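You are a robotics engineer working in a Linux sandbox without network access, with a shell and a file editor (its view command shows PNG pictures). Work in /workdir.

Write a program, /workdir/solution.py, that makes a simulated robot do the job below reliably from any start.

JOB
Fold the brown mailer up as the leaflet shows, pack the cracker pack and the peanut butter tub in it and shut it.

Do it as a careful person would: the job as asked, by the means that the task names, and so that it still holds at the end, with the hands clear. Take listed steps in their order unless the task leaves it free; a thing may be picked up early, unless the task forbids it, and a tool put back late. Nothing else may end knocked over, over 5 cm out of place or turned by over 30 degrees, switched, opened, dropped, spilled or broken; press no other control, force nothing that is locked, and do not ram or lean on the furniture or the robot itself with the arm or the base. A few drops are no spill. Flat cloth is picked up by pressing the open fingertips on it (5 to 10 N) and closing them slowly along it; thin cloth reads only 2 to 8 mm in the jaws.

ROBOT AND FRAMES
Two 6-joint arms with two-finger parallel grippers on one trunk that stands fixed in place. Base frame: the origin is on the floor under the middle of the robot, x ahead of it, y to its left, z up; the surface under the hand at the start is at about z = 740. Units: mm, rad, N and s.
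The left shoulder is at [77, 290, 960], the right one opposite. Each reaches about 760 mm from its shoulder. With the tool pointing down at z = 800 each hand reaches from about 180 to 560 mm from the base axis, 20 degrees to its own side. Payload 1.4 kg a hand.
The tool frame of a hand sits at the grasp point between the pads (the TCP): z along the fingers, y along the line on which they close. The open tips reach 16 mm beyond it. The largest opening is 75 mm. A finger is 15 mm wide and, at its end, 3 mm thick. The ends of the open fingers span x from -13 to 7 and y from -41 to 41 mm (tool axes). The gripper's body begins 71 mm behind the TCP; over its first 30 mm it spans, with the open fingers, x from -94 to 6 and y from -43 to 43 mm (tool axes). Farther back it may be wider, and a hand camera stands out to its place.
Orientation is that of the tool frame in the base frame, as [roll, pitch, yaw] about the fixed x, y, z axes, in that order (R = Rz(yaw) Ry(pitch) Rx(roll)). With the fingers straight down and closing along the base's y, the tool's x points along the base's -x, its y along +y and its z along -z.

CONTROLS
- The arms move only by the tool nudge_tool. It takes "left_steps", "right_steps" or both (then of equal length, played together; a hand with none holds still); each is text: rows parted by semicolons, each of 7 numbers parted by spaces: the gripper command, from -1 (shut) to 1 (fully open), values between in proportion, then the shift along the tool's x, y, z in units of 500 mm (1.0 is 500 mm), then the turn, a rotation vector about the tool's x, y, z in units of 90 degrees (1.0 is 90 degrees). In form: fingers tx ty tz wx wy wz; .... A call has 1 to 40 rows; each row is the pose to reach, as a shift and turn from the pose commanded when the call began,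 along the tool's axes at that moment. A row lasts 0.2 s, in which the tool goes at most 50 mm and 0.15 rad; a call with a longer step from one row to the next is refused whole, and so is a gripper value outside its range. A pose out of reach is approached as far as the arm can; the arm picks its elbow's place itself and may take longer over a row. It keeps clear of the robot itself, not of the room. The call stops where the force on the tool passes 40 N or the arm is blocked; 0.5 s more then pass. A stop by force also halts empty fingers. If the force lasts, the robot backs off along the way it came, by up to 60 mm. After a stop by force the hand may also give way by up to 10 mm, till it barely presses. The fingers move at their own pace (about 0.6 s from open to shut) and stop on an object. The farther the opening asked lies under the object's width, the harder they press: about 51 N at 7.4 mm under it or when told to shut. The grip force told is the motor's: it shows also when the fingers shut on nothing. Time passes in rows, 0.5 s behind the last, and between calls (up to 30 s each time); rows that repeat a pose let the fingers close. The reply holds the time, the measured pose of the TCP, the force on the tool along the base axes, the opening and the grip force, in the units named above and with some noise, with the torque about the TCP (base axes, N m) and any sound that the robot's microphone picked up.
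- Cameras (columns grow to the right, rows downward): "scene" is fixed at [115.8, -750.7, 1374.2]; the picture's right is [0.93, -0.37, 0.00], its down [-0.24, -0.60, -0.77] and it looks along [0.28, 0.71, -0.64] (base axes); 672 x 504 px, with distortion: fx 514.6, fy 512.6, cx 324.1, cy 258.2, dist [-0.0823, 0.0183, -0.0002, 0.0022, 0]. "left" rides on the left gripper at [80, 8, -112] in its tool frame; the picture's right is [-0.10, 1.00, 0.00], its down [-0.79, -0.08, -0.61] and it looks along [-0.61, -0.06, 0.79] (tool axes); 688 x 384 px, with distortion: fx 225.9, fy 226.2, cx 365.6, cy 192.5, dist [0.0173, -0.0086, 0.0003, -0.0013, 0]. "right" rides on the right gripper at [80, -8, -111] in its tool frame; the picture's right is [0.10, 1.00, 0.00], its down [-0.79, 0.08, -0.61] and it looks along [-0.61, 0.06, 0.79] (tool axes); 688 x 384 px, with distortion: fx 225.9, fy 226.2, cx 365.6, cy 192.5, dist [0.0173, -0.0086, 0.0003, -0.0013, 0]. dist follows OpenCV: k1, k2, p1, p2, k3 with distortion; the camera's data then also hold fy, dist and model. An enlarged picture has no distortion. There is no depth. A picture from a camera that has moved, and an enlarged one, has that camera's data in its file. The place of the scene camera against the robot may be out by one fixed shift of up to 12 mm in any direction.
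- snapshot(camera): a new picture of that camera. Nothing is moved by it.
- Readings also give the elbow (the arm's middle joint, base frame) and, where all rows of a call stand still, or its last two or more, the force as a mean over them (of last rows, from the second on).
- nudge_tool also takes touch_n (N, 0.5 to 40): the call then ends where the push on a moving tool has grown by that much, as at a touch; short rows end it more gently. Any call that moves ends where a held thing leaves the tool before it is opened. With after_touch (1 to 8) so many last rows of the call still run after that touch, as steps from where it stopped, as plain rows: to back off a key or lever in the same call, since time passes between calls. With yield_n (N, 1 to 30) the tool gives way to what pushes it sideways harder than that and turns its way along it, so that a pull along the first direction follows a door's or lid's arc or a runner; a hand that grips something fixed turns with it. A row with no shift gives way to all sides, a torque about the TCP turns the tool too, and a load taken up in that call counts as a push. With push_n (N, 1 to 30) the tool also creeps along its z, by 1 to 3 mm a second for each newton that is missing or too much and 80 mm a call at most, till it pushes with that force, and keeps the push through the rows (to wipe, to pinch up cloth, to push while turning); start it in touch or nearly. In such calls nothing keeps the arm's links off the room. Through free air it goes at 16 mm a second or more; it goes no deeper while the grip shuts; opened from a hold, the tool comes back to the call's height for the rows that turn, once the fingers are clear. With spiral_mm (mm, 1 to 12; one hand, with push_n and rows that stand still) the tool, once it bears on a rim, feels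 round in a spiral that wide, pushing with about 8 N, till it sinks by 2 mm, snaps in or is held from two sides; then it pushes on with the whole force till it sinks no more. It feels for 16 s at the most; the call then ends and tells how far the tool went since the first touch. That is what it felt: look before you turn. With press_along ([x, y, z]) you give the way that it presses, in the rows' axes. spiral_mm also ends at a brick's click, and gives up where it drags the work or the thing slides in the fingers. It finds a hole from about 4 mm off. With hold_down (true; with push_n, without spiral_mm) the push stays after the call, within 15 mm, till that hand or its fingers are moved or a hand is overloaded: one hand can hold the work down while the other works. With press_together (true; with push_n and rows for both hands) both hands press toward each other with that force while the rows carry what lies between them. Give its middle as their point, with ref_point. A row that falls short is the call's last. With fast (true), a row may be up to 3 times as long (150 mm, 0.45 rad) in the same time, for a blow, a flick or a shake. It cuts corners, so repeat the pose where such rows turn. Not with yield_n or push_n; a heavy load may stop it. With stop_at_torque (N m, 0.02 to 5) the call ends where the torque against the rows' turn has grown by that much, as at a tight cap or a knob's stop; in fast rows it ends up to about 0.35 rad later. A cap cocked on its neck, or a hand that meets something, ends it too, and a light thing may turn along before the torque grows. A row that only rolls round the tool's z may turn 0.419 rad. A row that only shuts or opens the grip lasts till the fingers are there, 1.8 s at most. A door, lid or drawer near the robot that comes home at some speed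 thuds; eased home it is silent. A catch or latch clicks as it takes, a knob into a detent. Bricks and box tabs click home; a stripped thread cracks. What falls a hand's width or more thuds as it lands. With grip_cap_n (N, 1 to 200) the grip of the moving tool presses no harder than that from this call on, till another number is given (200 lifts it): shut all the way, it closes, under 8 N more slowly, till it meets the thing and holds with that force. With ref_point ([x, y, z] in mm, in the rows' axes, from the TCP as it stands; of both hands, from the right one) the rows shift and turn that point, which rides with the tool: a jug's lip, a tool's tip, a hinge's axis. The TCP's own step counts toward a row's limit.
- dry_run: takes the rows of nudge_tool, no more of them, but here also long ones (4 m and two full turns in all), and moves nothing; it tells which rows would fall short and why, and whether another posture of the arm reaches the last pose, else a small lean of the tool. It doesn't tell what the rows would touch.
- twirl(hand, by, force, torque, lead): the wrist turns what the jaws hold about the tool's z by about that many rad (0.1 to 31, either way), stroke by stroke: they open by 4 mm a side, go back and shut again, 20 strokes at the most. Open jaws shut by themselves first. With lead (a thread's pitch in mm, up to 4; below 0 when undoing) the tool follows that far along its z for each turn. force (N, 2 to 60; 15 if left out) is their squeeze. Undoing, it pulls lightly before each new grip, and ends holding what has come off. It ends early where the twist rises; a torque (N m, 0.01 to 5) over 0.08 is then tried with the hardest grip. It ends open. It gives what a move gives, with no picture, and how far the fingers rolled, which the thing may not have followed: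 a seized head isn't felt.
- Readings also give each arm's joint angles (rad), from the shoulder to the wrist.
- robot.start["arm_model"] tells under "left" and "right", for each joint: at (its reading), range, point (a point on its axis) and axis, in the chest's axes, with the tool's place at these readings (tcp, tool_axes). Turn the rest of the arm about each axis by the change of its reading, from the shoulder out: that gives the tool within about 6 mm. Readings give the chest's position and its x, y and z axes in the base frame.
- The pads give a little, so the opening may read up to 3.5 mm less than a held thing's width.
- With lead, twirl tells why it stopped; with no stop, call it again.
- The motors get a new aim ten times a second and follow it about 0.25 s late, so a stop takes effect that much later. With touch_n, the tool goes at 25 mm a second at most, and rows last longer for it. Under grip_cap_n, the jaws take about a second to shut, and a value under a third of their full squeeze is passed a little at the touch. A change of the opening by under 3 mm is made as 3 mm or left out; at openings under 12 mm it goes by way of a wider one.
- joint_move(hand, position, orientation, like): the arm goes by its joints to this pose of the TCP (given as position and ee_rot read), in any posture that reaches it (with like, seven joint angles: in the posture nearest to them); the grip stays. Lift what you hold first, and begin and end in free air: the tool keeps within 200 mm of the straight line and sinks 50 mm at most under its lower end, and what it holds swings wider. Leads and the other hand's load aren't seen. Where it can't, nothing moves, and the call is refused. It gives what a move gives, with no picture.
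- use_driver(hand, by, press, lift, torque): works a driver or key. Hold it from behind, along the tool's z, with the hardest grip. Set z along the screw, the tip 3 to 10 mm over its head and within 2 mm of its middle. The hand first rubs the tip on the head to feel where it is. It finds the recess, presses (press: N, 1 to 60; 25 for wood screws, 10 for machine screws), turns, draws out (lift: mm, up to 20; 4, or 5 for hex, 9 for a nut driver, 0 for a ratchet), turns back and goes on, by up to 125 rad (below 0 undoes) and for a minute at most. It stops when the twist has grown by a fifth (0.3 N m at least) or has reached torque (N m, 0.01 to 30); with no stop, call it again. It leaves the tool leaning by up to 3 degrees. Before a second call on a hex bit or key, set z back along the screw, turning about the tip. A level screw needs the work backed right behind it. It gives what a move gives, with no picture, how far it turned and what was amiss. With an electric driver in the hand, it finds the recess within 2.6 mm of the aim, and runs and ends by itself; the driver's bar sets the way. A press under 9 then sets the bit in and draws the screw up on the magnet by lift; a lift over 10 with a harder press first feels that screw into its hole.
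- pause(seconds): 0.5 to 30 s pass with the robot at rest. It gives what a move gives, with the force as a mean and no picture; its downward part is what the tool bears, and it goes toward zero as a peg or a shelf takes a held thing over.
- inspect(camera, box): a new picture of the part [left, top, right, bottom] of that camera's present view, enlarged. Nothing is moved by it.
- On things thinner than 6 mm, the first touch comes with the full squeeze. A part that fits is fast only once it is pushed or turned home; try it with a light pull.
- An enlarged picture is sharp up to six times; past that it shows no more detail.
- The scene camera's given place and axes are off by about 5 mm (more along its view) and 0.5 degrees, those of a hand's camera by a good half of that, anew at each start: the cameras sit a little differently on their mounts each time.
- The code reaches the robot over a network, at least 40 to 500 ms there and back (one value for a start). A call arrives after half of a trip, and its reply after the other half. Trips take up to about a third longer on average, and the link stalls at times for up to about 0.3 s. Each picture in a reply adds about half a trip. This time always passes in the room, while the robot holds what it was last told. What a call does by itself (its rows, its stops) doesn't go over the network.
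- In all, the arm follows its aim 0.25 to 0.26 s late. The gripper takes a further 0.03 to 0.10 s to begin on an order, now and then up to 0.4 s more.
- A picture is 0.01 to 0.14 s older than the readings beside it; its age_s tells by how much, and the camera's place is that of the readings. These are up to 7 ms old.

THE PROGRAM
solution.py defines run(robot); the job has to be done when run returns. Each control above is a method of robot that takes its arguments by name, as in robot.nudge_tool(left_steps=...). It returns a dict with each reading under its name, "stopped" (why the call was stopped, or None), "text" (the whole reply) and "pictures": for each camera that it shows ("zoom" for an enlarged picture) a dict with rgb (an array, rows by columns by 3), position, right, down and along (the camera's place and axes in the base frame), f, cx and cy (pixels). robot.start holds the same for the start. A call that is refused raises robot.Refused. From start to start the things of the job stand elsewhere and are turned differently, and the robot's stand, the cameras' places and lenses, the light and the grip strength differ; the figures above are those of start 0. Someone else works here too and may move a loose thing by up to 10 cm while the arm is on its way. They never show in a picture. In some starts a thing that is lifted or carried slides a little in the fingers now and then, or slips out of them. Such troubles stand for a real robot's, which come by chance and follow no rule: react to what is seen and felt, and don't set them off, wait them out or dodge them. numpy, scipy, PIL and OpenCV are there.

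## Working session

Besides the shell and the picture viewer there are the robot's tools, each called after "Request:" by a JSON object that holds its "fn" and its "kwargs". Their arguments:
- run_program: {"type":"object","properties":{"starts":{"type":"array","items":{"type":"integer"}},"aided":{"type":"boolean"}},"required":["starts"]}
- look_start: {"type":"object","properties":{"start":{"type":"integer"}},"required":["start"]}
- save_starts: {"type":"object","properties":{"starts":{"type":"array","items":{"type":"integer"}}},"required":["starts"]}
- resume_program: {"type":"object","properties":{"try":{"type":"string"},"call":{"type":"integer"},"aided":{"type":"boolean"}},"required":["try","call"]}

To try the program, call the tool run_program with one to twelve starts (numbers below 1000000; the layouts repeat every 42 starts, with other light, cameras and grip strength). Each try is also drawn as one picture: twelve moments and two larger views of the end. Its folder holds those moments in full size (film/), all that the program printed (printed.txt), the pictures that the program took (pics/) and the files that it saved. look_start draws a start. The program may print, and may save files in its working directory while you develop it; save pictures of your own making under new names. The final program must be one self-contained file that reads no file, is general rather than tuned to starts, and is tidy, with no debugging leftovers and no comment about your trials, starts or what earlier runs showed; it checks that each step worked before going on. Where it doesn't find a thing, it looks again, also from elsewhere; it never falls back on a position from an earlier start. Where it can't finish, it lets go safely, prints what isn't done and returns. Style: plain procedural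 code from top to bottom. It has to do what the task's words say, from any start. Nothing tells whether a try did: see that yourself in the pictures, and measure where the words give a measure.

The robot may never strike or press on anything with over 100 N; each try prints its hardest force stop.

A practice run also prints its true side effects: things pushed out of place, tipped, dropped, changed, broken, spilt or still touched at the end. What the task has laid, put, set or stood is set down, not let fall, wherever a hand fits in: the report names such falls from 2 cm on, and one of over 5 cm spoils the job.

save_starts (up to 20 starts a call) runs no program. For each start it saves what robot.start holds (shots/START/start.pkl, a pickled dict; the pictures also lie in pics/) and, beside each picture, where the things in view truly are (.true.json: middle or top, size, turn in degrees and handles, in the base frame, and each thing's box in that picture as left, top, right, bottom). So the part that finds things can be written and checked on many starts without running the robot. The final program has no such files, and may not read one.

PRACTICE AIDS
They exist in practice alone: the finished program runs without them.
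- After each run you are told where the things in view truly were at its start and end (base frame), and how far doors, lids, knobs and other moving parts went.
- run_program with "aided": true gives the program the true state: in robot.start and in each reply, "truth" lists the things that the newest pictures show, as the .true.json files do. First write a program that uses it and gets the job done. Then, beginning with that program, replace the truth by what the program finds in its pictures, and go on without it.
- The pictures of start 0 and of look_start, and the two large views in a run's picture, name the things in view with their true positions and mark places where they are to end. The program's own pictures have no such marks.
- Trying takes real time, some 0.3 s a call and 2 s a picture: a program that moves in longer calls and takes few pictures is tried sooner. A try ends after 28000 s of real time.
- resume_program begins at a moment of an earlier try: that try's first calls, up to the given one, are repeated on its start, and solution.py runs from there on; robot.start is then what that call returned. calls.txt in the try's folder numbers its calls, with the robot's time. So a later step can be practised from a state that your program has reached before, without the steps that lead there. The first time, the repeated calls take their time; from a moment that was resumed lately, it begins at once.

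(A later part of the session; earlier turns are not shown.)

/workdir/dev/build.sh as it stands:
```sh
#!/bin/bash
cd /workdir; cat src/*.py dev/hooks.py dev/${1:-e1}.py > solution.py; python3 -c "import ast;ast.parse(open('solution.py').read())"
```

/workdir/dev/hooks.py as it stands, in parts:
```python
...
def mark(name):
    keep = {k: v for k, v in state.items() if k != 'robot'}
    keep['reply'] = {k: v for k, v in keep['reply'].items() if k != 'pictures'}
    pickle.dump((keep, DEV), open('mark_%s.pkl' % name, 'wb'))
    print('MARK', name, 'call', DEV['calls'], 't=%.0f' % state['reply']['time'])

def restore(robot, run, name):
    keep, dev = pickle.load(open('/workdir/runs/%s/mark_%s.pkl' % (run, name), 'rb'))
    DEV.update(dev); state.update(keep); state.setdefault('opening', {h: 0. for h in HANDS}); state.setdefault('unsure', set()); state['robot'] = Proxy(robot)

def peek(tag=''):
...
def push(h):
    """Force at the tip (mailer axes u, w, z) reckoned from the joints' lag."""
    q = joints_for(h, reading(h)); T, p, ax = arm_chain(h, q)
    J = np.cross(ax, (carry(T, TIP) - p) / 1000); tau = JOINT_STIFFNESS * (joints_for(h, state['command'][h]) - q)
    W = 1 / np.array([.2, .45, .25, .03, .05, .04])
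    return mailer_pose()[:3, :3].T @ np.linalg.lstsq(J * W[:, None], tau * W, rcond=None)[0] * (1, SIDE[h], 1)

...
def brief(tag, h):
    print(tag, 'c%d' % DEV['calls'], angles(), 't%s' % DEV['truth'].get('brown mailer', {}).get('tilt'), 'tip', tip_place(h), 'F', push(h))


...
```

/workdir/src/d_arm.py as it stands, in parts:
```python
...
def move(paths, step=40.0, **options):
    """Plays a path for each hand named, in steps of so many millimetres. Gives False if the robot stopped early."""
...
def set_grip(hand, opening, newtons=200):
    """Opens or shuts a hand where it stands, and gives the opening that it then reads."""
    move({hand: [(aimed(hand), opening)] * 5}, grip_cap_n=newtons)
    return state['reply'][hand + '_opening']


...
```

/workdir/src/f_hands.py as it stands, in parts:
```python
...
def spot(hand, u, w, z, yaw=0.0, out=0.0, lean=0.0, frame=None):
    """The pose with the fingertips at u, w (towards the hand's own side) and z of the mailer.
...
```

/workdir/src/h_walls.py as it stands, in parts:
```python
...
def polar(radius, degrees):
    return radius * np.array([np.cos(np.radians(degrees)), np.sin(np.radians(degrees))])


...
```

Request:
{"fn": "resume_program", "kwargs": {"try": "041_start16", "call": 138, "aided": true}}

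```text
start 16: the program ran to its end; ended at 296 s after 16 calls; force stops 0; side effects: taster is still touched; picture: runs/042_start16/film.png
truly, at the start (base frame, mm): brown mailer middle [317.0, -63.0, 741.0], turned -121.0 degrees; cracker pack middle [428.0, -468.0, 749.0], turned 176.0 degrees; brown mailer inside top [321.0, -65.0, 743.0], turned -121.0 degrees; peanut butter tub middle [460.0, 274.0, 752.0], turned -111.0 degrees; brown mailer left front ear middle [302.0, 104.0, 741.0], turned to -0.0 degrees (shut 90.0, open 0.0); brown mailer left outer wall middle [392.0, 60.0, 741.0], turned to 0.0 degrees (shut 90.0, open 0.0); brown mailer left wall top middle [411.0, 92.0, 741.0], turned to 0.0 degrees (shut 90.0, open 0.0); brown mailer left inner wall middle [431.0, 124.0, 741.0], turned to 0.0 degrees (shut 90.0, open 0.0); brown mailer front wall middle [231.0, -10.0, 741.0], turned to 0.0 degrees (shut 90.0, open 0.0); brown mailer right outer wall middle [243.0, -185.0, 741.0], turned to 0.0 degrees (shut 90.0, open 0.0); brown mailer right back ear middle [333.0, -230.0, 741.0], turned to 0.0 degrees (shut 90.0, open 0.0); brown mailer left back ear middle [473.0, 1.0, 741.0], turned to 0.0 degrees (shut 90.0, open 0.0); brown mailer right wall top middle [223.0, -217.0, 741.0], turned to 0.0 degrees (shut 90.0, open 0.0); brown mailer right inner wall middle [204.0, -249.0, 741.0], turned to 0.0 degrees (shut 90.0, open 0.0); brown mailer right front ear middle [162.0, -126.0, 741.0], turned to -0.0 degrees (shut 90.0, open 0.0); brown mailer back wall middle [404.0, -115.0, 741.0], turned to -0.0 degrees (shut 90.0, open 0.0)
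truly, at the end (base frame, mm): brown mailer middle [367.0, -53.0, 741.0], turned -83.0 degrees; cracker pack middle [428.0, -468.0, 749.0], turned 176.0 degrees; brown mailer inside top [371.0, -53.0, 743.0], turned -83.0 degrees; peanut butter tub middle [460.0, 274.0, 752.0], turned -111.0 degrees; brown mailer right inner wall middle [388.0, -232.0, 777.0], turned to 86.6 degrees (shut 90.0, open 0.0); brown mailer left front ear middle [310.0, 39.0, 780.0], turned to 101.8 degrees (shut 90.0, open 0.0); brown mailer back wall middle [461.0, -42.0, 762.0], turned to 35.8 degrees (shut 90.0, open 0.0); brown mailer left back ear middle [429.0, 59.0, 785.0], turned to 91.8 degrees (shut 90.0, open 0.0); brown mailer front wall middle [293.0, -62.0, 775.0], turned to 77.8 degrees (shut 90.0, open 0.0); brown mailer left outer wall middle [349.0, 89.0, 742.0], turned to 0.1 degrees (shut 90.0, open 0.0); brown mailer right wall top middle [388.0, -233.0, 742.0], turned to 10.2 degrees (shut 90.0, open 0.0); brown mailer right outer wall middle [384.0, -195.0, 741.0], turned to 0.0 degrees (shut 90.0, open 0.0); brown mailer right front ear middle [334.0, -156.0, 780.0], turned to 103.2 degrees (shut 90.0, open 0.0); brown mailer left wall top middle [345.0, 126.0, 742.0], turned to -0.7 degrees (shut 90.0, open 0.0); brown mailer right back ear middle [454.0, -148.0, 785.0], turned to 90.7 degrees (shut 90.0, open 0.0); brown mailer lid middle [541.0, -32.0, 819.0], turned to -0.6 degrees (shut 90.0, open 0.0)
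truly, parts that move: brown mailer left front ear turns from 90 (shut) to 0 (open) degrees: -0 at the start, -0 to 102.1 on the way, 101.8 at the end; brown mailer left outer wall turns from 90 (shut) to 0 (open) degrees: 0 at the start, -0.1 to 0.1 on the way, 0.1 at the end; brown mailer left wall top turns from 90 (shut) to 0 (open) degrees: 0 at the start, -1.1 to 2.5 on the way, -0.7 at the end; brown mailer left inner wall turns from 90 (shut) to 0 (open) degrees: 0 at the start, 0 to 47.3 on the way, 18.5 at the end; brown mailer front wall turns from 90 (shut) to 0 (open) degrees: 0 at the start, 0 to 77.8 on the way, 77.8 at the end; brown mailer right outer wall turns from 90 (shut) to 0 (open) degrees: 0 at the start, -0.1 to 3.3 on the way, 0 at the end; brown mailer right back ear turns from 90 (shut) to 0 (open) degrees: 0 at the start, 0 to 95 on the way, 90.7 at the end; brown mailer left back ear turns from 90 (shut) to 0 (open) degrees: 0 at the start, 0 to 94.2 on the way, 91.8 at the end
(243, 9) c143 F=78 B=36 lfe=102 lbe=92 li~18 rfe=103 rbe=91 ri=18 t0 tip [  1.  246.9  11.2] F [ 0.3 -1.4 -1.4]
(230, 22) c144 F=78 B=36 lfe=102 lbe=92 li~18 rfe=103 rbe=91 rt=2 ri=24 t0 tip [  0.1 241.2  20.1] F [ 0.6 -3.7 -3.2]
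(212, 38) c145 F=78 B=36 lfe=102 lbe=92 li~18 rfe=103 rbe=91 rt=7 ri=38 t0 tip [  0.9 230.7  38.2] F [ 1.  -4.8 -3.7]
(190, 45) c146 F=78 B=36 lfe=102 lbe=92 li~18 rfe=103 rbe=91 rt=11 ri=67 t0 tip [  2.4 199.   46. ] F [ 0.3 -2.3 -3.1]
(165, 42) c147 F=78 B=36 lfe=102 lbe=92 li~18 rfe=103 rbe=91 ro=2 rt=11 ri=95 t0 tip [  1.8 174.7  42.3] F [ 0.2 -2.5 -2.4]
(145, 30) c148 F=78 B=36 lfe=102 lbe=92 li~18 rfe=103 rbe=91 ro=3 rt=10 ri=129 t0 tip [  2.1 154.8  32.2] F [ 0.3 -2.7 -3. ]
(135, 15) c149 F=78 B=36 lfe=102 lbe=92 li~18 rfe=103 rbe=91 rt=9 ri=153 t0 tip [  2.6 142.7  18. ] F [ 0.2 -2.3 -2.9]
(133, 3) c150 F=78 B=36 lfe=102 lbe=92 li~18 rfe=103 rbe=91 rt=18 ri=154 t0 tip [  2.6 140.6  11.1] F [ 0.7 -2.9 -6. ]
(133, -20) c151 F=78 B=36 lfe=102 lbe=92 li~18 rfe=103 rbe=91 rt=26 ri=154 t0 tip [  2.7 140.    5.4] F [  2.3  -4.9 -15.5]
rel c152 F=78 B=36 lfe=102 lbe=92 li~18 rfe=103 rbe=91 rt=10 ri=87 t0 tip [ -2.1 210.2  96.7] F [0.1 0.1 1.7]
PEEK  c154 box [367. -53.   7.]  F=78 B=36 lfe=102 lbe=92 li~18 rfe=103 rbe=91 rt=10 ri=87
```

```bash
cd /workdir
cat > dev/e1.py <<'E'

def jaws(hand,w,z,opening,out,lean,u=0):
    w,z=polar(opening/2,-out)+(w,z)
    return spot(hand,u,w,z,0,out,lean),opening

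def run(robot):
    restore(robot,'041_start16','kept')
    h='right'
    P=lambda u,w,z:(spot(h,u,w,z,0,10,20),0)
    move({h:[P(-28,150,110),P(-28,75,100),P(-28,75,42)]},step=20)
    move({h:[P(-28,105,42),P(-36,126,42),P(-28,100,42),P(-28,80,42),P(-28,80,100),P(-20,200,110)]},step=8); brief('ear',h)
    mark('kept')
    move({h:[jaws(h,268,90,0,35,5),jaws(h,262,22,0,35,5)]},step=25)
    move({h:[jaws(h,*k) for k in [(245,9,0,35,5),(236,12,0,35,5),(230,35,10,35,10),(215,65,40,35,15),(195,92,60,35,25),(165,110,75,35,30),(125,119,75,35,30),(88,117,75,35,30),(65,102,75,35,30)]]},step=8)
    mark('up')
    for k in [(55,76,68,25,30),(55,62,62,20,30),(59,50,56,15,30),(65,40,48,10,30),(73,31,40,7,30),(82,25,30,3,30),(92,21,20,0,30)]:
        move({h:jaws(h,*k)},step=8); brief(k[:2],h)
        if push(h)[2]<-14: break
    peek()
    print(set_grip(h,0)); brief('sq',h)
    peek()
E
dev/build.sh
```

```text
(no output)
```

Request:
{"fn": "resume_program", "kwargs": {"try": "041_start16", "call": 153, "aided": true}}

```text
start 16: the program ran to its end; ended at 326 s after 15 calls; force stops 0; side effects: taster left back ear is still touched; taster right side is still touched; taster right inner is still touched; taster lid is still touched; picture: runs/043_start16/film.png
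truly, at the start (base frame, mm): brown mailer middle [317.0, -63.0, 741.0], turned -121.0 degrees; cracker pack middle [428.0, -468.0, 749.0], turned 176.0 degrees; brown mailer inside top [321.0, -65.0, 743.0], turned -121.0 degrees; peanut butter tub middle [460.0, 274.0, 752.0], turned -111.0 degrees; brown mailer left front ear middle [302.0, 104.0, 741.0], turned to -0.0 degrees (shut 90.0, open 0.0); brown mailer left outer wall middle [392.0, 60.0, 741.0], turned to 0.0 degrees (shut 90.0, open 0.0); brown mailer left wall top middle [411.0, 92.0, 741.0], turned to 0.0 degrees (shut 90.0, open 0.0); brown mailer left inner wall middle [431.0, 124.0, 741.0], turned to 0.0 degrees (shut 90.0, open 0.0); brown mailer front wall middle [231.0, -10.0, 741.0], turned to 0.0 degrees (shut 90.0, open 0.0); brown mailer right outer wall middle [243.0, -185.0, 741.0], turned to 0.0 degrees (shut 90.0, open 0.0); brown mailer right back ear middle [333.0, -230.0, 741.0], turned to 0.0 degrees (shut 90.0, open 0.0); brown mailer left back ear middle [473.0, 1.0, 741.0], turned to 0.0 degrees (shut 90.0, open 0.0); brown mailer right wall top middle [223.0, -217.0, 741.0], turned to 0.0 degrees (shut 90.0, open 0.0); brown mailer right inner wall middle [204.0, -249.0, 741.0], turned to 0.0 degrees (shut 90.0, open 0.0); brown mailer right front ear middle [162.0, -126.0, 741.0], turned to -0.0 degrees (shut 90.0, open 0.0); brown mailer back wall middle [404.0, -115.0, 741.0], turned to -0.0 degrees (shut 90.0, open 0.0)
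truly, at the end (base frame, mm): brown mailer middle [367.0, -52.0, 741.0], turned -83.0 degrees; cracker pack middle [428.0, -468.0, 749.0], turned 176.0 degrees; brown mailer inside top [371.0, -51.0, 743.0], turned -83.0 degrees; peanut butter tub middle [460.0, 274.0, 752.0], turned -111.0 degrees; brown mailer right inner wall middle [378.0, -147.0, 782.0], turned to 119.2 degrees (shut 90.0, open 0.0); brown mailer right outer wall middle [380.0, -159.0, 776.0], turned to 89.9 degrees (shut 90.0, open 0.0); brown mailer right wall top middle [379.0, -157.0, 813.0], turned to 48.0 degrees (shut 90.0, open 0.0); brown mailer left back ear middle [391.0, 57.0, 774.0], turned to 90.1 degrees (shut 90.0, open 0.0); brown mailer right front ear middle [337.0, -161.0, 779.0], turned to 89.5 degrees (shut 90.0, open 0.0); brown mailer right back ear middle [415.0, -152.0, 774.0], turned to 89.9 degrees (shut 90.0, open 0.0); brown mailer left front ear middle [313.0, 42.0, 779.0], turned to 101.7 degrees (shut 90.0, open 0.0); brown mailer left outer wall middle [351.0, 90.0, 742.0], turned to 0.1 degrees (shut 90.0, open 0.0); brown mailer left wall top middle [347.0, 128.0, 742.0], turned to -0.7 degrees (shut 90.0, open 0.0); brown mailer left lid wing middle [421.0, 78.0, 876.0], turned to -0.5 degrees (shut 90.0, open 0.0); brown mailer right lid wing middle [450.0, -166.0, 876.0], turned to -1.4 degrees (shut 90.0, open 0.0); brown mailer back wall middle [433.0, -44.0, 776.0], turned to 91.3 degrees (shut 90.0, open 0.0)
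truly, parts that move: brown mailer left front ear turns from 90 (shut) to 0 (open) degrees: -0 at the start, -0 to 101.8 on the way, 101.7 at the end; brown mailer left outer wall turns from 90 (shut) to 0 (open) degrees: 0 at the start, 0 to 0.2 on the way, 0.1 at the end; brown mailer left wall top turns from 90 (shut) to 0 (open) degrees: 0 at the start, -0.7 to 0 on the way, -0.7 at the end; brown mailer left inner wall turns from 90 (shut) to 0 (open) degrees: 0 at the start, 0 to 18.5 on the way, 18.4 at the end; brown mailer front wall turns from 90 (shut) to 0 (open) degrees: 0 at the start, 0 to 77.8 on the way, 77 at the end; brown mailer right outer wall turns from 90 (shut) to 0 (open) degrees: 0 at the start, 0 to 90.4 on the way, 89.9 at the end; brown mailer right back ear turns from 90 (shut) to 0 (open) degrees: 0 at the start, 0 to 91.1 on the way, 89.9 at the end; brown mailer left back ear turns from 90 (shut) to 0 (open) degrees: 0 at the start, 0 to 91.8 on the way, 90.1 at the end
ear c155 F=77 B=92 L~-6 lfe=102 lbe=90 li=18 rfe=71 rbe~90 ri=18 t0 tip [-21.3 200.8 109. ] F [-0.1 -0.1  0.8]
MARK kept call 155 t=307
MARK up call 157 t=316
(55, 76) c158 F~77 B=92 L~-5 lfe=102 lbe=90 li~18 rfe=89 rbe=90 ro=89 rt=13 ri=76 rw=-4 t0 tip [ 5.3 87.4 69.4] F [ 3.1 -3.2 -6.8]
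(55, 62) c159 F~77 B=92 L~-5 lfe=102 lbe=90 li~18 rfe=90 rbe=90 ro=90 rt=12 ri=89 rw=-3 t0 tip [ 7.9 82.2 61.1] F [ 3.3 -2.3 -7.9]
(59, 50) c160 F~77 B=92 L~-5 lfe=102 lbe=90 li~18 rfe=91 rbe=90 ro=90 rt=11 ri=110 rw=-2 t0 tip [ 8.5 86.8 51.8] F [ 2.1 -1.9 -6. ]
(65, 40) c161 F~77 B=92 L~-5 lfe=102 lbe=90 li~18 rfe=91 rbe=91 ro=90 rt=11 ri=115 rw=-2 t0 tip [ 8.1 85.7 45.7] F [ 1.2 -0.5 -4.6]
(73, 31) c162 F~77 B=92 L~-5 lfe=102 lbe=90 li~18 rfe=90 rbe=91 ro=90 rt=17 ri=117 rw=-2 t0 tip [ 8.4 89.  43.2] F [  5.   -1.4 -11.3]
(82, 25) c163 F~77 B=91 L~-5 lfe=102 lbe=90 li~18 rfe=90 rbe=91 ro=90 rt=22 ri=118 rw=-2 t0 tip [ 8.5 91.  41.8] F [  5.6  -0.6 -12.4]
(92, 21) c164 F~77 B=91 L~-5 lfe=102 lbe=90 li~18 rfe=90 rbe=91 ro=90 rt=32 ri=118 rw=-2 t0 tip [ 8.7 94.5 40.6] F [  7.5  -0.4 -15.6]
PEEK  c166 box [367. -52.   7.]  F~77 B=91 L~-5 lfe=102 lbe=90 li~18 rfe=90 rbe=91 ro=90 rt=33 ri=117 rw=-2
16.0
sq c167 F~77 B=91 L~-5 lfe=102 lbe=90 li~18 rfe=90 rbe=91 ro=90 rt=47 ri=119 t0 tip [  8.6 100.3  40.2] F [  7.7  -1.3 -16.4]
PEEK  c168 box [367. -52.   7.]  F~77 B=91 L~-5 lfe=102 lbe=90 li~18 rfe=90 rbe=90 ro=90 rt=48 ri=119
```

```bash
cd /workdir; ls; wc -l src/*.py dev/*.py; ls runs | tail -5
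```

```text
dev
pics
runs
shots
solution.py
src
start0
   56 src/a_geom.py
  140 src/b_model.py
  166 src/c_vision.py
  179 src/d_arm.py
  131 src/e_look.py
   58 src/f_hands.py
   57 src/g_survey.py
  128 src/h_walls.py
   31 dev/cal1.py
   58 dev/cal2.py
   55 dev/cal3.py
   63 dev/draw.py
   21 dev/e1.py
  140 dev/hooks.py
  147 dev/lib0.py
   13 dev/mont.py
   16 dev/mos.py
   16 dev/rect.py
   18 dev/t_find.py
    8 dev/tips.py
   31 dev/tools.py
 1532 total
039_start16
040_start16
041_start16
042_start16
043_start16
```

```bash
cd /workdir; cat src/a_geom.py src/b_model.py src/d_arm.py src/f_hands.py
```

```text
import cv2
import numpy as np
from scipy.spatial.transform import Rotation

HANDS = ('left', 'right')
SIDE = {'left': 1.0, 'right': -1.0}
TABLE = 740.0
DOWN = np.diag([-1.0, 1.0, -1.0])
TIP = np.array([-3.0, 0.0, 16.0])
state = {}


# ---------------------------------------------------------------- poses

def pose(position=(0, 0, 0), rotation=np.eye(3)):
    T = np.eye(4)
    T[:3, :3], T[:3, 3] = rotation, position
    return T


def turn(axes, *degrees):
    """Rotation about the fixed axes named, in that order."""
    return Rotation.from_euler(axes, degrees if len(axes) > 1 else degrees[0], degrees=True).as_matrix()


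def spin(vector):
    return cv2.Rodrigues(np.asarray(vector, float))[0]


def rotvec(R):
    return Rotation.from_matrix(R).as_rotvec()


def inverse(T):
    return pose(-T[:3, :3].T @ T[:3, 3], T[:3, :3].T)


def carry(T, points):
    return np.asarray(points, float) @ T[:3, :3].T + T[:3, 3]


def between(A, B, t):
    return pose(A[:3, 3] + t * (B[:3, 3] - A[:3, 3]), A[:3, :3] @ spin(t * rotvec(A[:3, :3].T @ B[:3, :3])))


def apart(A, B):
    return np.linalg.norm(A[:3, 3] - B[:3, 3]), np.linalg.norm(rotvec(A[:3, :3].T @ B[:3, :3]))


def twist(T):
    return np.r_[T[:3, 3], rotvec(T[:3, :3])]


def untwist(x):
    return pose(x[:3], spin(x[3:6]))


# ---------------------------------------------------------------- the mailer
# Mailer frame: origin under the middle of the floor panel, u towards the lid, v to the left, z up.

CARD = 3.0


def both_halves(half):
    return half + [(u, -v) for u, v in half[::-1]]


def make_panels():
    """name: (parent, point on the crease, its axis, outline in the flat blank)."""
    notch = [(-134.5 + 10.5 * np.cos(a), 10.5 * np.sin(a)) for a in np.radians([15, 45, 70, 90])]
    corner = [(304.7 + 20 * np.sin(a), 72 + 20 * np.cos(a)) for a in np.radians([0, 30, 60, 90])]
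    panels = {
        'floor': (None, (0, 0), (0, 0), both_halves([(-66.5, 108.3), (66.5, 108.3)])),
        'front': ('floor', (-66.5, 0), (0, 1), both_halves(notch + [(-134.5, 105), (-66.5, 105)])),
        'back': ('floor', (66.5, 0), (0, -1), both_halves([(66.5, 105), (135.5, 105)])),
        'lid': ('back', (135.5, 0), (0, -1), both_halves([(135.5, 97), (264, 97)])),
        'flap': ('lid', (264, 0), (0, -1), both_halves([(264, 92)] + corner))}
    ear = [(68.5, 105), (68.5, 162.5), (72.5, 166.5), (117, 166.5), (129.5, 141), (132, 105)]
    inner = [(62.5, 184.1), (60.5, 250), (48, 250), (45.5, 253), (24.5, 253), (22, 250)]
    wing = [(136.5, 97), (138, 106), (143, 117), (152, 128), (165, 139), (178, 148), (191, 156), (235, 156), (256, 97)]
    for hand, s in SIDE.items():
        for name, parent, v, outline in (
                ('front ear', 'front', 105, [(-u, v) for u, v in ear]),
                ('back ear', 'back', 105, ear),
                ('outer', 'floor', 108.3, [(-67.3, 108.3), (-67.3, 177.3), (67.3, 177.3), (67.3, 108.3)]),
                ('top', hand + ' outer', 177.3, [(-62.5, 177.3), (-62.5, 184.1), (62.5, 184.1), (62.5, 177.3)]),
                ('inner', hand + ' top', 184.1, inner + [(-u, v) for u, v in inner[::-1]]),
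                ('wing', 'lid', 97, wing)):
            panels[hand + ' ' + name] = (parent, (0, s * v), (s, 0), [(a, s * b) for a, b in outline])
    return panels


PANELS = make_panels()
NAMES = list(PANELS)
SLOTS = [[(a * 21, b * 99), (a * 49, b * 99), (a * 49, b * 103.5), (a * 21, b * 103.5)] for a in (1, -1) for b in (1, -1)]


def panel_poses(folds):
    """Where each panel is in the mailer frame, for crease angles in degrees."""
    poses = {'floor': np.eye(4)}
    for name in NAMES[1:]:
        parent, point, axis, _ = PANELS[name]
        R, p = spin(np.radians(folds.get(name, 0.0)) * np.r_[axis, 0.0]), np.r_[point, CARD / 2]
        poses[name] = poses[parent] @ pose(p - R @ p, R)
    return poses


def make_rim(spacing=5.0):
    """Points along all panel rims: panel, place, outward normal, and the crease it lies on (0: a cut edge)."""
    rows = []
    for k, name in enumerate(NAMES):
        creases = [(j, PANELS[n]) for j, n in enumerate(NAMES) if j and name in (n, PANELS[n][0])]
        for loop, sign in [(PANELS[name][3], 1)] + [(slot, -1) for slot in SLOTS if k == 0]:
            loop = np.array(loop, float)
            sign *= np.sign(cv2.contourArea(loop.astype(np.float32), oriented=True))
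            for a, b in zip(loop, np.roll(loop, -1, 0)):
                length = np.linalg.norm(b - a)
                count = int(round(length / (spacing if len(loop) > 4 or length > 30 else spacing / 2)))
                normal = sign * np.array([b[1] - a[1], a[0] - b[0]]) / length
                for p in a + np.outer((np.arange(count) + 0.5) / max(count, 1), b - a):
                    on = [j for j, (_, point, axis, _) in creases
                          if abs((p - point) @ normal) < 0.2 and abs(normal @ axis) < 0.01]
                    rows.append(np.r_[k, p, normal, on[0] if on else 0])
    rows = np.array(rows)
    zeros = np.zeros((len(rows), 1))
    return rows[:, 0].astype(int), np.c_[rows[:, 1:3], zeros], np.c_[rows[:, 3:5], zeros], rows[:, 5].astype(int)


def make_sheet():
    """Map of the flat blank, 2 cells a millimetre, holding each panel's number plus one."""
    sheet = np.zeros((1100, 1100), np.uint8)
    for k, name in enumerate(NAMES):
        cv2.fillPoly(sheet, [np.int32((np.array(PANELS[name][3]) + (160, 275)) * 32)], k + 1, shift=4)
    return sheet


RIM_PANEL, RIM_POINT, RIM_NORMAL, RIM_CREASE = make_rim()
SHEET = make_sheet()


def hangs_on(name, crease):
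    return name is not None and (name == crease or hangs_on(PANELS[name][0], crease))


def first_hit(eye, points, poses, skip=None):
    """For rays from eye through points: the share of the way at which card is met, and which panel (-1: none)."""
    nearest, panel = np.full(len(points), np.inf), np.full(len(points), -1)
    for k, name in enumerate(NAMES):
        back = inverse(poses[name])
        e, ray = carry(back, eye), (points - eye) @ back[:3, :3].T
        for level in (0.3, CARD - 0.3):
            t = (level - e[2]) / np.where(np.abs(ray[:, 2]) < 1e-6, 1e-6, ray[:, 2])
            cell = np.clip((e[:2] + t[:, None] * ray[:, :2] + (160, 275)) * 2 + 0.5, 0, 1099).astype(int)
            hit = (SHEET[cell[:, 1], cell[:, 0]] == k + 1) & (t > 0) & (t < nearest)
            if skip is not None:
                hit &= skip != k
            nearest[hit], panel[hit] = t[hit], k
    return nearest, panel


def visible_edges(eye, folds):
    """The rim points that show as edges from eye: panel, place in the blank, and direction in the blank."""
    poses = panel_poses(folds)
    stack = np.array([poses[n] for n in NAMES])
    local_eye = np.array([carry(inverse(T), eye) for T in stack])[RIM_PANEL]
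    side_seen = ((local_eye - RIM_POINT) * RIM_NORMAL).sum(1) > 0
    bent = np.array([True] + [abs(folds.get(n, 0.0)) > 40 for n in NAMES[1:]])[RIM_CREASE]
    chosen, points = [], []
    for level, face_seen in ((CARD, local_eye[:, 2] > CARD), (0.0, local_eye[:, 2] < 0)):
        index = np.nonzero((face_seen | side_seen) & bent & ((RIM_CREASE == 0) | (level == 0)))[0]
        chosen.append(index)
        points.append(RIM_POINT[index] + (0, 0, level))
    chosen, points = np.concatenate(chosen), np.vstack(points)
    panel = RIM_PANEL[chosen]
    placed = np.einsum('nij,nj->ni', stack[panel, :3, :3], points) + stack[panel, :3, 3]
    share = first_hit(eye, placed, poses, skip=panel)[0]
    free = (1 - share) * np.linalg.norm(placed - eye, axis=1) < 1.0
    return panel[free], points[free], np.cross((0, 0, 1), RIM_NORMAL[chosen[free]])


# ---------------------------------------------------------------- the hand

def hand_parts(opening):
    """Corners of the convex pieces of a hand, in its tool frame."""
    def block(x, y, z):
        return [(a, b, c) for a in x for b in y for c in z]

    parts = [block((-94, 7), (-46, 46), (-72, -101)), block((-80, -8), (-35, 35), (-101, -260)),
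             block((-10, 105), (-25, 25), (-135, -100))]
    for s in (1, -1):
        def layer(x, thickness, z):
            return block(x, (s * opening / 2, s * (opening / 2 + thickness)), (z,))
        neck, root = layer((-22, 6), 7, -17), layer((-62, 7), 21, -52)
        parts += [layer((-8, 3), 3, 16) + neck, neck + root, root + layer((-94, 7), 23, -64) + layer((-94, 7), 23, -73)]
    return [np.array(part, float) for part in parts]


# ---------------------------------------------------------------- the arms
# state['x'] holds all that is estimated from pictures, state['P'] its covariance: for each arm its joint offsets,
# sag, joint gains, base and camera mount errors; the scene camera's error; the mailer's x, y and turn.

JOINT_RANGE = np.array([[-2.58, 2.58], [-1.535, 2.059], [0.035, 3.054], [-1.535, 1.535], [0.035, 3.106], [-2.059, 2.059]])
JOINT_STIFFNESS = np.array([80, 80, 80, 10, 10, 10.0])
LINK_WEIGHT = np.array([14.4, 9.6, 4.6, 3.9, 7.8])
STRAIGHT_ELBOW = 0.45
WRIST_TO_TCP = np.array([44.0, 0.0, 166.3])
BLOCK = {'left': slice(0, 30), 'right': slice(30, 60), 'scene': slice(60, 66), 'mailer': slice(66, 69)}
MM_DEG = np.array([1, 1, 1, np.pi / 180, np.pi / 180, np.pi / 180])
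ARM_MEAN = np.r_[np.zeros(6), 0, 0.05, 0.12, 0.4, 0.4, 0.4, np.zeros(18)]
ARM_SPREAD = np.r_[1, 1.5, 1.5, 3, 2.5, 3.5, 0.01, 0.08, 0.1, 0.4, 0.6, 0.6, 0.5, 0.4, 0.6, 0.6, 0.4, 0.2,
                   4, 4, 3, 0.4, 0.7, 0.1, 2, 2, 2, 0.3, 0.3, 0.3]


class Failure(Exception):
    pass


def arm_chain(hand, q):
    """The tool's pose at joint angles q, with a point on each joint's axis and that axis."""
    s = SIDE[hand]
    R, p, points, axes = np.eye(3), np.array([60, 300 * s, 960.0]), [], []
    for link, axis, angle in (((0, 0, 0), (0, 0, -s), q[0]), ((20, 0, 0), (0, 1, 0), q[1]),
                              ((0, 0, 264), (0, 1, 0), q[2]), ((-60, 0, 245), (0, 1, 0), q[3] - np.pi / 2),
                              ((74, 0, 0), (0, 0, s), q[4] - np.pi / 2), ((0, 0, 0), (-s, 0, 0), q[5])):
        p = p + R @ link
        points.append(p)
        axes.append(R @ axis)
        R = R @ spin(np.multiply(axis, angle))
    R = R @ [[0, 0, 1], [0, 1, 0], [-1, 0, 0]]
    return pose(p + R @ WRIST_TO_TCP, R), np.array(points), np.array(axes)


def joints_for(hand, T):
    """Joint angles that give the tool pose T, or come as near as the arm's length allows."""
    s = SIDE[hand]
    wrist = T[:3, 3] - T[:3, :3] @ WRIST_TO_TCP - (60, 300 * s, 960)
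    heading = np.arctan2(wrist[1], wrist[0])
    R = spin([0, 0, -heading]) @ T[:3, :3]
    pitch, swing = np.arctan2(-R[2, 2], R[0, 2]), np.arcsin(np.clip(R[1, 2], -1, 1))
    across = (spin([0, pitch, 0]) @ spin([0, 0, swing])).T @ R[:, 1]
    out, up = np.hypot(*wrist[:2]) - 20 - 74 * np.cos(pitch), wrist[2] + 74 * np.sin(pitch)
    upper, fore = 264.0, np.hypot(245, 60)
    elbow = np.arccos(np.clip((out ** 2 + up ** 2 - upper ** 2 - fore ** 2) / (2 * upper * fore), -1, 0.99))
    shoulder = np.arctan2(out, up) - np.arctan2(fore * np.sin(elbow), upper + fore * np.cos(elbow))
    elbow += np.arctan2(60, 245)
    return np.array([-s * heading, shoulder, elbow, pitch - shoulder - elbow + np.pi / 2, np.pi / 2 + s * swing,
                     -s * np.arctan2(across[2], across[1])])


def joint_margin(hand, T):
    q = joints_for(hand, T)
    return min((q - JOINT_RANGE[:, 0]).min(), (JOINT_RANGE[:, 1] - q).min(), q[2] - STRAIGHT_ELBOW)


def joint_errors(hand, q, errors):
    T, p, axes = arm_chain(hand, q)
    centres = np.array([(p[1] + p[2]) / 2, (p[2] + p[3]) / 2, (p[3] + p[4]) / 2, p[4], carry(T, (-30, 0, -100))])
    lever = (centres[None] - p[:, None]) / 1000
    load = np.triu(lever[..., 0] * axes[:, 1:2] - lever[..., 1] * axes[:, :1], -1) @ LINK_WEIGHT
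    return np.radians(errors[0] + errors[1] * load + errors[2] * (q - (0.5, 0.5, 1.5, 0.8, 1.5, 0.5)))


def base_error(hand, errors):
    base = pose((60, 300 * SIDE[hand], 960))
    return base @ untwist(errors[3] * MM_DEG) @ inverse(base)


def true_tool(hand, reading, x=None):
    """Where the tool truly is when the robot reads this pose."""
    errors, q = (state['x'] if x is None else x)[BLOCK[hand]].reshape(5, 6), joints_for(hand, reading)
    return base_error(hand, errors) @ arm_chain(hand, q + joint_errors(hand, q, errors))[0]


def reading_for(hand, T):
    """The pose to command so that the tool truly gets to T."""
    errors = state['x'][BLOCK[hand]].reshape(5, 6)
    goal = joints_for(hand, inverse(base_error(hand, errors)) @ T)
    q = goal - joint_errors(hand, goal - joint_errors(hand, goal, errors), errors)
    return arm_chain(hand, np.clip(q, JOINT_RANGE[:, 0] + 0.015, JOINT_RANGE[:, 1] - 0.015))[0]


def pressing(hand, T, force, point=TIP):
    """The pose to aim at so that the soft arm, held at T, pushes with this force (base axes) at a point of the tool."""
    q = joints_for(hand, T)
    _, points, axes = arm_chain(hand, q)
    torques = np.cross(axes, (carry(T, point) - points) / 1000) @ force
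    return arm_chain(hand, q + torques / JOINT_STIFFNESS)[0]


def reading(hand):
    reply = state['reply']
    return pose(reply[hand + '_position'], Rotation.from_euler('xyz', reply[hand + '_ee_rot']).as_matrix())


def tool(hand):
    return true_tool(hand, reading(hand))


def aimed(hand):
    return true_tool(hand, state['command'][hand])


def begin(robot):
    state.update(robot=robot, reply=robot.start, opening={hand: 75.0 for hand in HANDS}, folds={}, unsure=set(),
                 x=np.r_[ARM_MEAN, ARM_MEAN, np.zeros(6), 360, 0, 0], random=np.random.default_rng(0),
                 P=np.diag(np.r_[ARM_SPREAD, ARM_SPREAD, 8, 8, 8, 0.5, 0.5, 0.5, 70, 90, 30] ** 2))
    state['command'] = {hand: reading(hand) for hand in HANDS}
    state['mount'] = {hand: inverse(reading(hand)) @ given_pose(robot.start['pictures'][hand]) for hand in HANDS}


# ---------------------------------------------------------------- moving

def plan_rows(paths, step):
    """One command and opening a row, taking the hands together through their lists of true poses and openings."""
    rows = {hand: [(state['command'][hand], state['opening'][hand])] for hand in paths}
    at = {hand: (aimed(hand), state['opening'][hand]) for hand in paths}
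    for k in range(max(len(path) for path in paths.values())):
        to = {hand: path[min(k, len(path) - 1)] for hand, path in paths.items()}
        gaps = np.array([apart(at[hand][0], to[hand][0]) for hand in paths])
        count = max(1, int(np.ceil((gaps / (step, min(0.13, step / 100))).max() - 0.01)))
        for share in np.arange(1, count + 1) / count:
            goals = {hand: reading_for(hand, between(at[hand][0], to[hand][0], share)) for hand in paths}
            parts = int(max(np.divide(apart(rows[hand][-1][0], T), (48, 0.145)).max() for hand, T in goals.items())) + 1
            for hand, T in goals.items():
                opening = at[hand][1] + share * (to[hand][1] - at[hand][1])
                rows[hand] += [(between(rows[hand][-1][0], T, (i + 1) / parts), opening) for i in range(parts)]
        at = to
    return {hand: line[1:] for hand, line in rows.items()}


def with_openings(hand, path):
    """A pose, or a list of poses and (pose, opening) pairs, as a list of pairs."""
    opening, pairs = state['opening'][hand], []
    for item in path if isinstance(path, list) else [path]:
        T, opening = item if isinstance(item, tuple) else (item, opening)
        pairs.append((T, opening))
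    return pairs


def move(paths, step=40.0, **options):
    """Plays a path for each hand named, in steps of so many millimetres. Gives False if the robot stopped early."""
    rows = plan_rows({hand: with_openings(hand, path) for hand, path in paths.items()}, step)
    for first in range(0, len(next(iter(rows.values()))), 40):
        steps = {}
        for hand, line in rows.items():
            back = inverse(state['command'][hand])
            numbers = [np.r_[opening / 37.5 - 1, twist(back @ T) / np.repeat([500, np.pi / 2], 3)]
                       for T, opening in line[first:first + 40]]
            steps[hand + '_steps'] = '; '.join(' '.join('%.5f' % n for n in row) for row in numbers)
        reply = state['reply'] = state['robot'].nudge_tool(**steps, **options)
        for hand, line in rows.items():
            state['command'][hand], state['opening'][hand] = line[first:first + 40][-1]
        for hand in HANDS:
            if reply['stopped'] or hand + ' hand out of reach' in reply['text']:
                state['command'][hand] = reading(hand)
                state['unsure'].add(hand)
        if reply['stopped']:
            return False
    return True


def set_grip(hand, opening, newtons=200):
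    """Opens or shuts a hand where it stands, and gives the opening that it then reads."""
    move({hand: [(aimed(hand), opening)] * 5}, grip_cap_n=newtons)
    return state['reply'][hand + '_opening']


def settle(goals, tolerance=1.5, tries=3):
    """Works off the joints' friction: corrects the aim till the fingertips stand at their goals."""
    for _ in range(tries):
        misses = {hand: carry(goal, TIP) - carry(tool(hand), TIP) for hand, goal in goals.items()}
        off = {hand: miss for hand, miss in misses.items() if np.linalg.norm(miss) > tolerance}
        if not off:
            return
        move({hand: pose(0.8 * np.clip(miss, -8, 8)) @ aimed(hand) for hand, miss in off.items()})

# ---------------------------------------------------------------- hand poses and plain moves

def other(hand):
    return HANDS[1 - HANDS.index(hand)]


def spot(hand, u, w, z, yaw=0.0, out=0.0, lean=0.0, frame=None):
    """The pose with the fingertips at u, w (towards the hand's own side) and z of the mailer.

    In degrees: yaw turns the fingers' heel inwards, out tips the hand to its own side, lean tips it to the robot.
    """
    s = SIDE[hand]
    R = turn('zyx', -s * yaw, -lean, -s * out) @ DOWN
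    return (mailer_pose() if frame is None else frame) @ pose(np.array([u, s * w, z]) - R @ TIP, R)


def tip_place(hand):
    """The fingertips' u, w and z."""
    return carry(inverse(mailer_pose()) @ tool(hand), TIP) * (1, SIDE[hand], 1)


def raised(T, height):
    return pose((0, 0, height)) @ T


def within_reach(hand, T):
    """T, tipped about the fingertips towards the shoulder as far as the arm needs."""
    tip = carry(T, TIP)
    axis = np.cross(tip - (60, 300 * SIDE[hand], 0), (0, 0, 1))
    for degrees in range(0, 50, 3):
        tipped = pose(tip, spin(np.radians(degrees) * axis / np.linalg.norm(axis))) @ pose(-tip) @ T
        if joint_margin(hand, tipped) > 0.12:
            break
    return tipped


def parked(hand):
    return spot(hand, 300, 330, 150, yaw=30, frame=pose((0, 0, TABLE)))


def backed(T, distance):
    return T @ pose((0, 0, -distance))


def pushing(hand, T, force):
    """The aim for pushing at T with a force given along u, w and z."""
    return pressing(hand, T, mailer_pose()[:3, :3] @ np.multiply(force, (1, SIDE[hand], 1)))


def press_down(goals, newtons):
    """Lands the fingertips gently on their places and leaves them pressing there."""
    move({hand: raised(T, 18) for hand, T in goals.items()}, step=25)
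    move({hand: [T, pressing(hand, T, (0, 0, -newtons))] for hand, T in goals.items()}, step=6)


def lift_off(hands, height):
    move({hand: [tool(hand), raised(tool(hand), 12), raised(tool(hand), height)] for hand in hands}, step=20)
```

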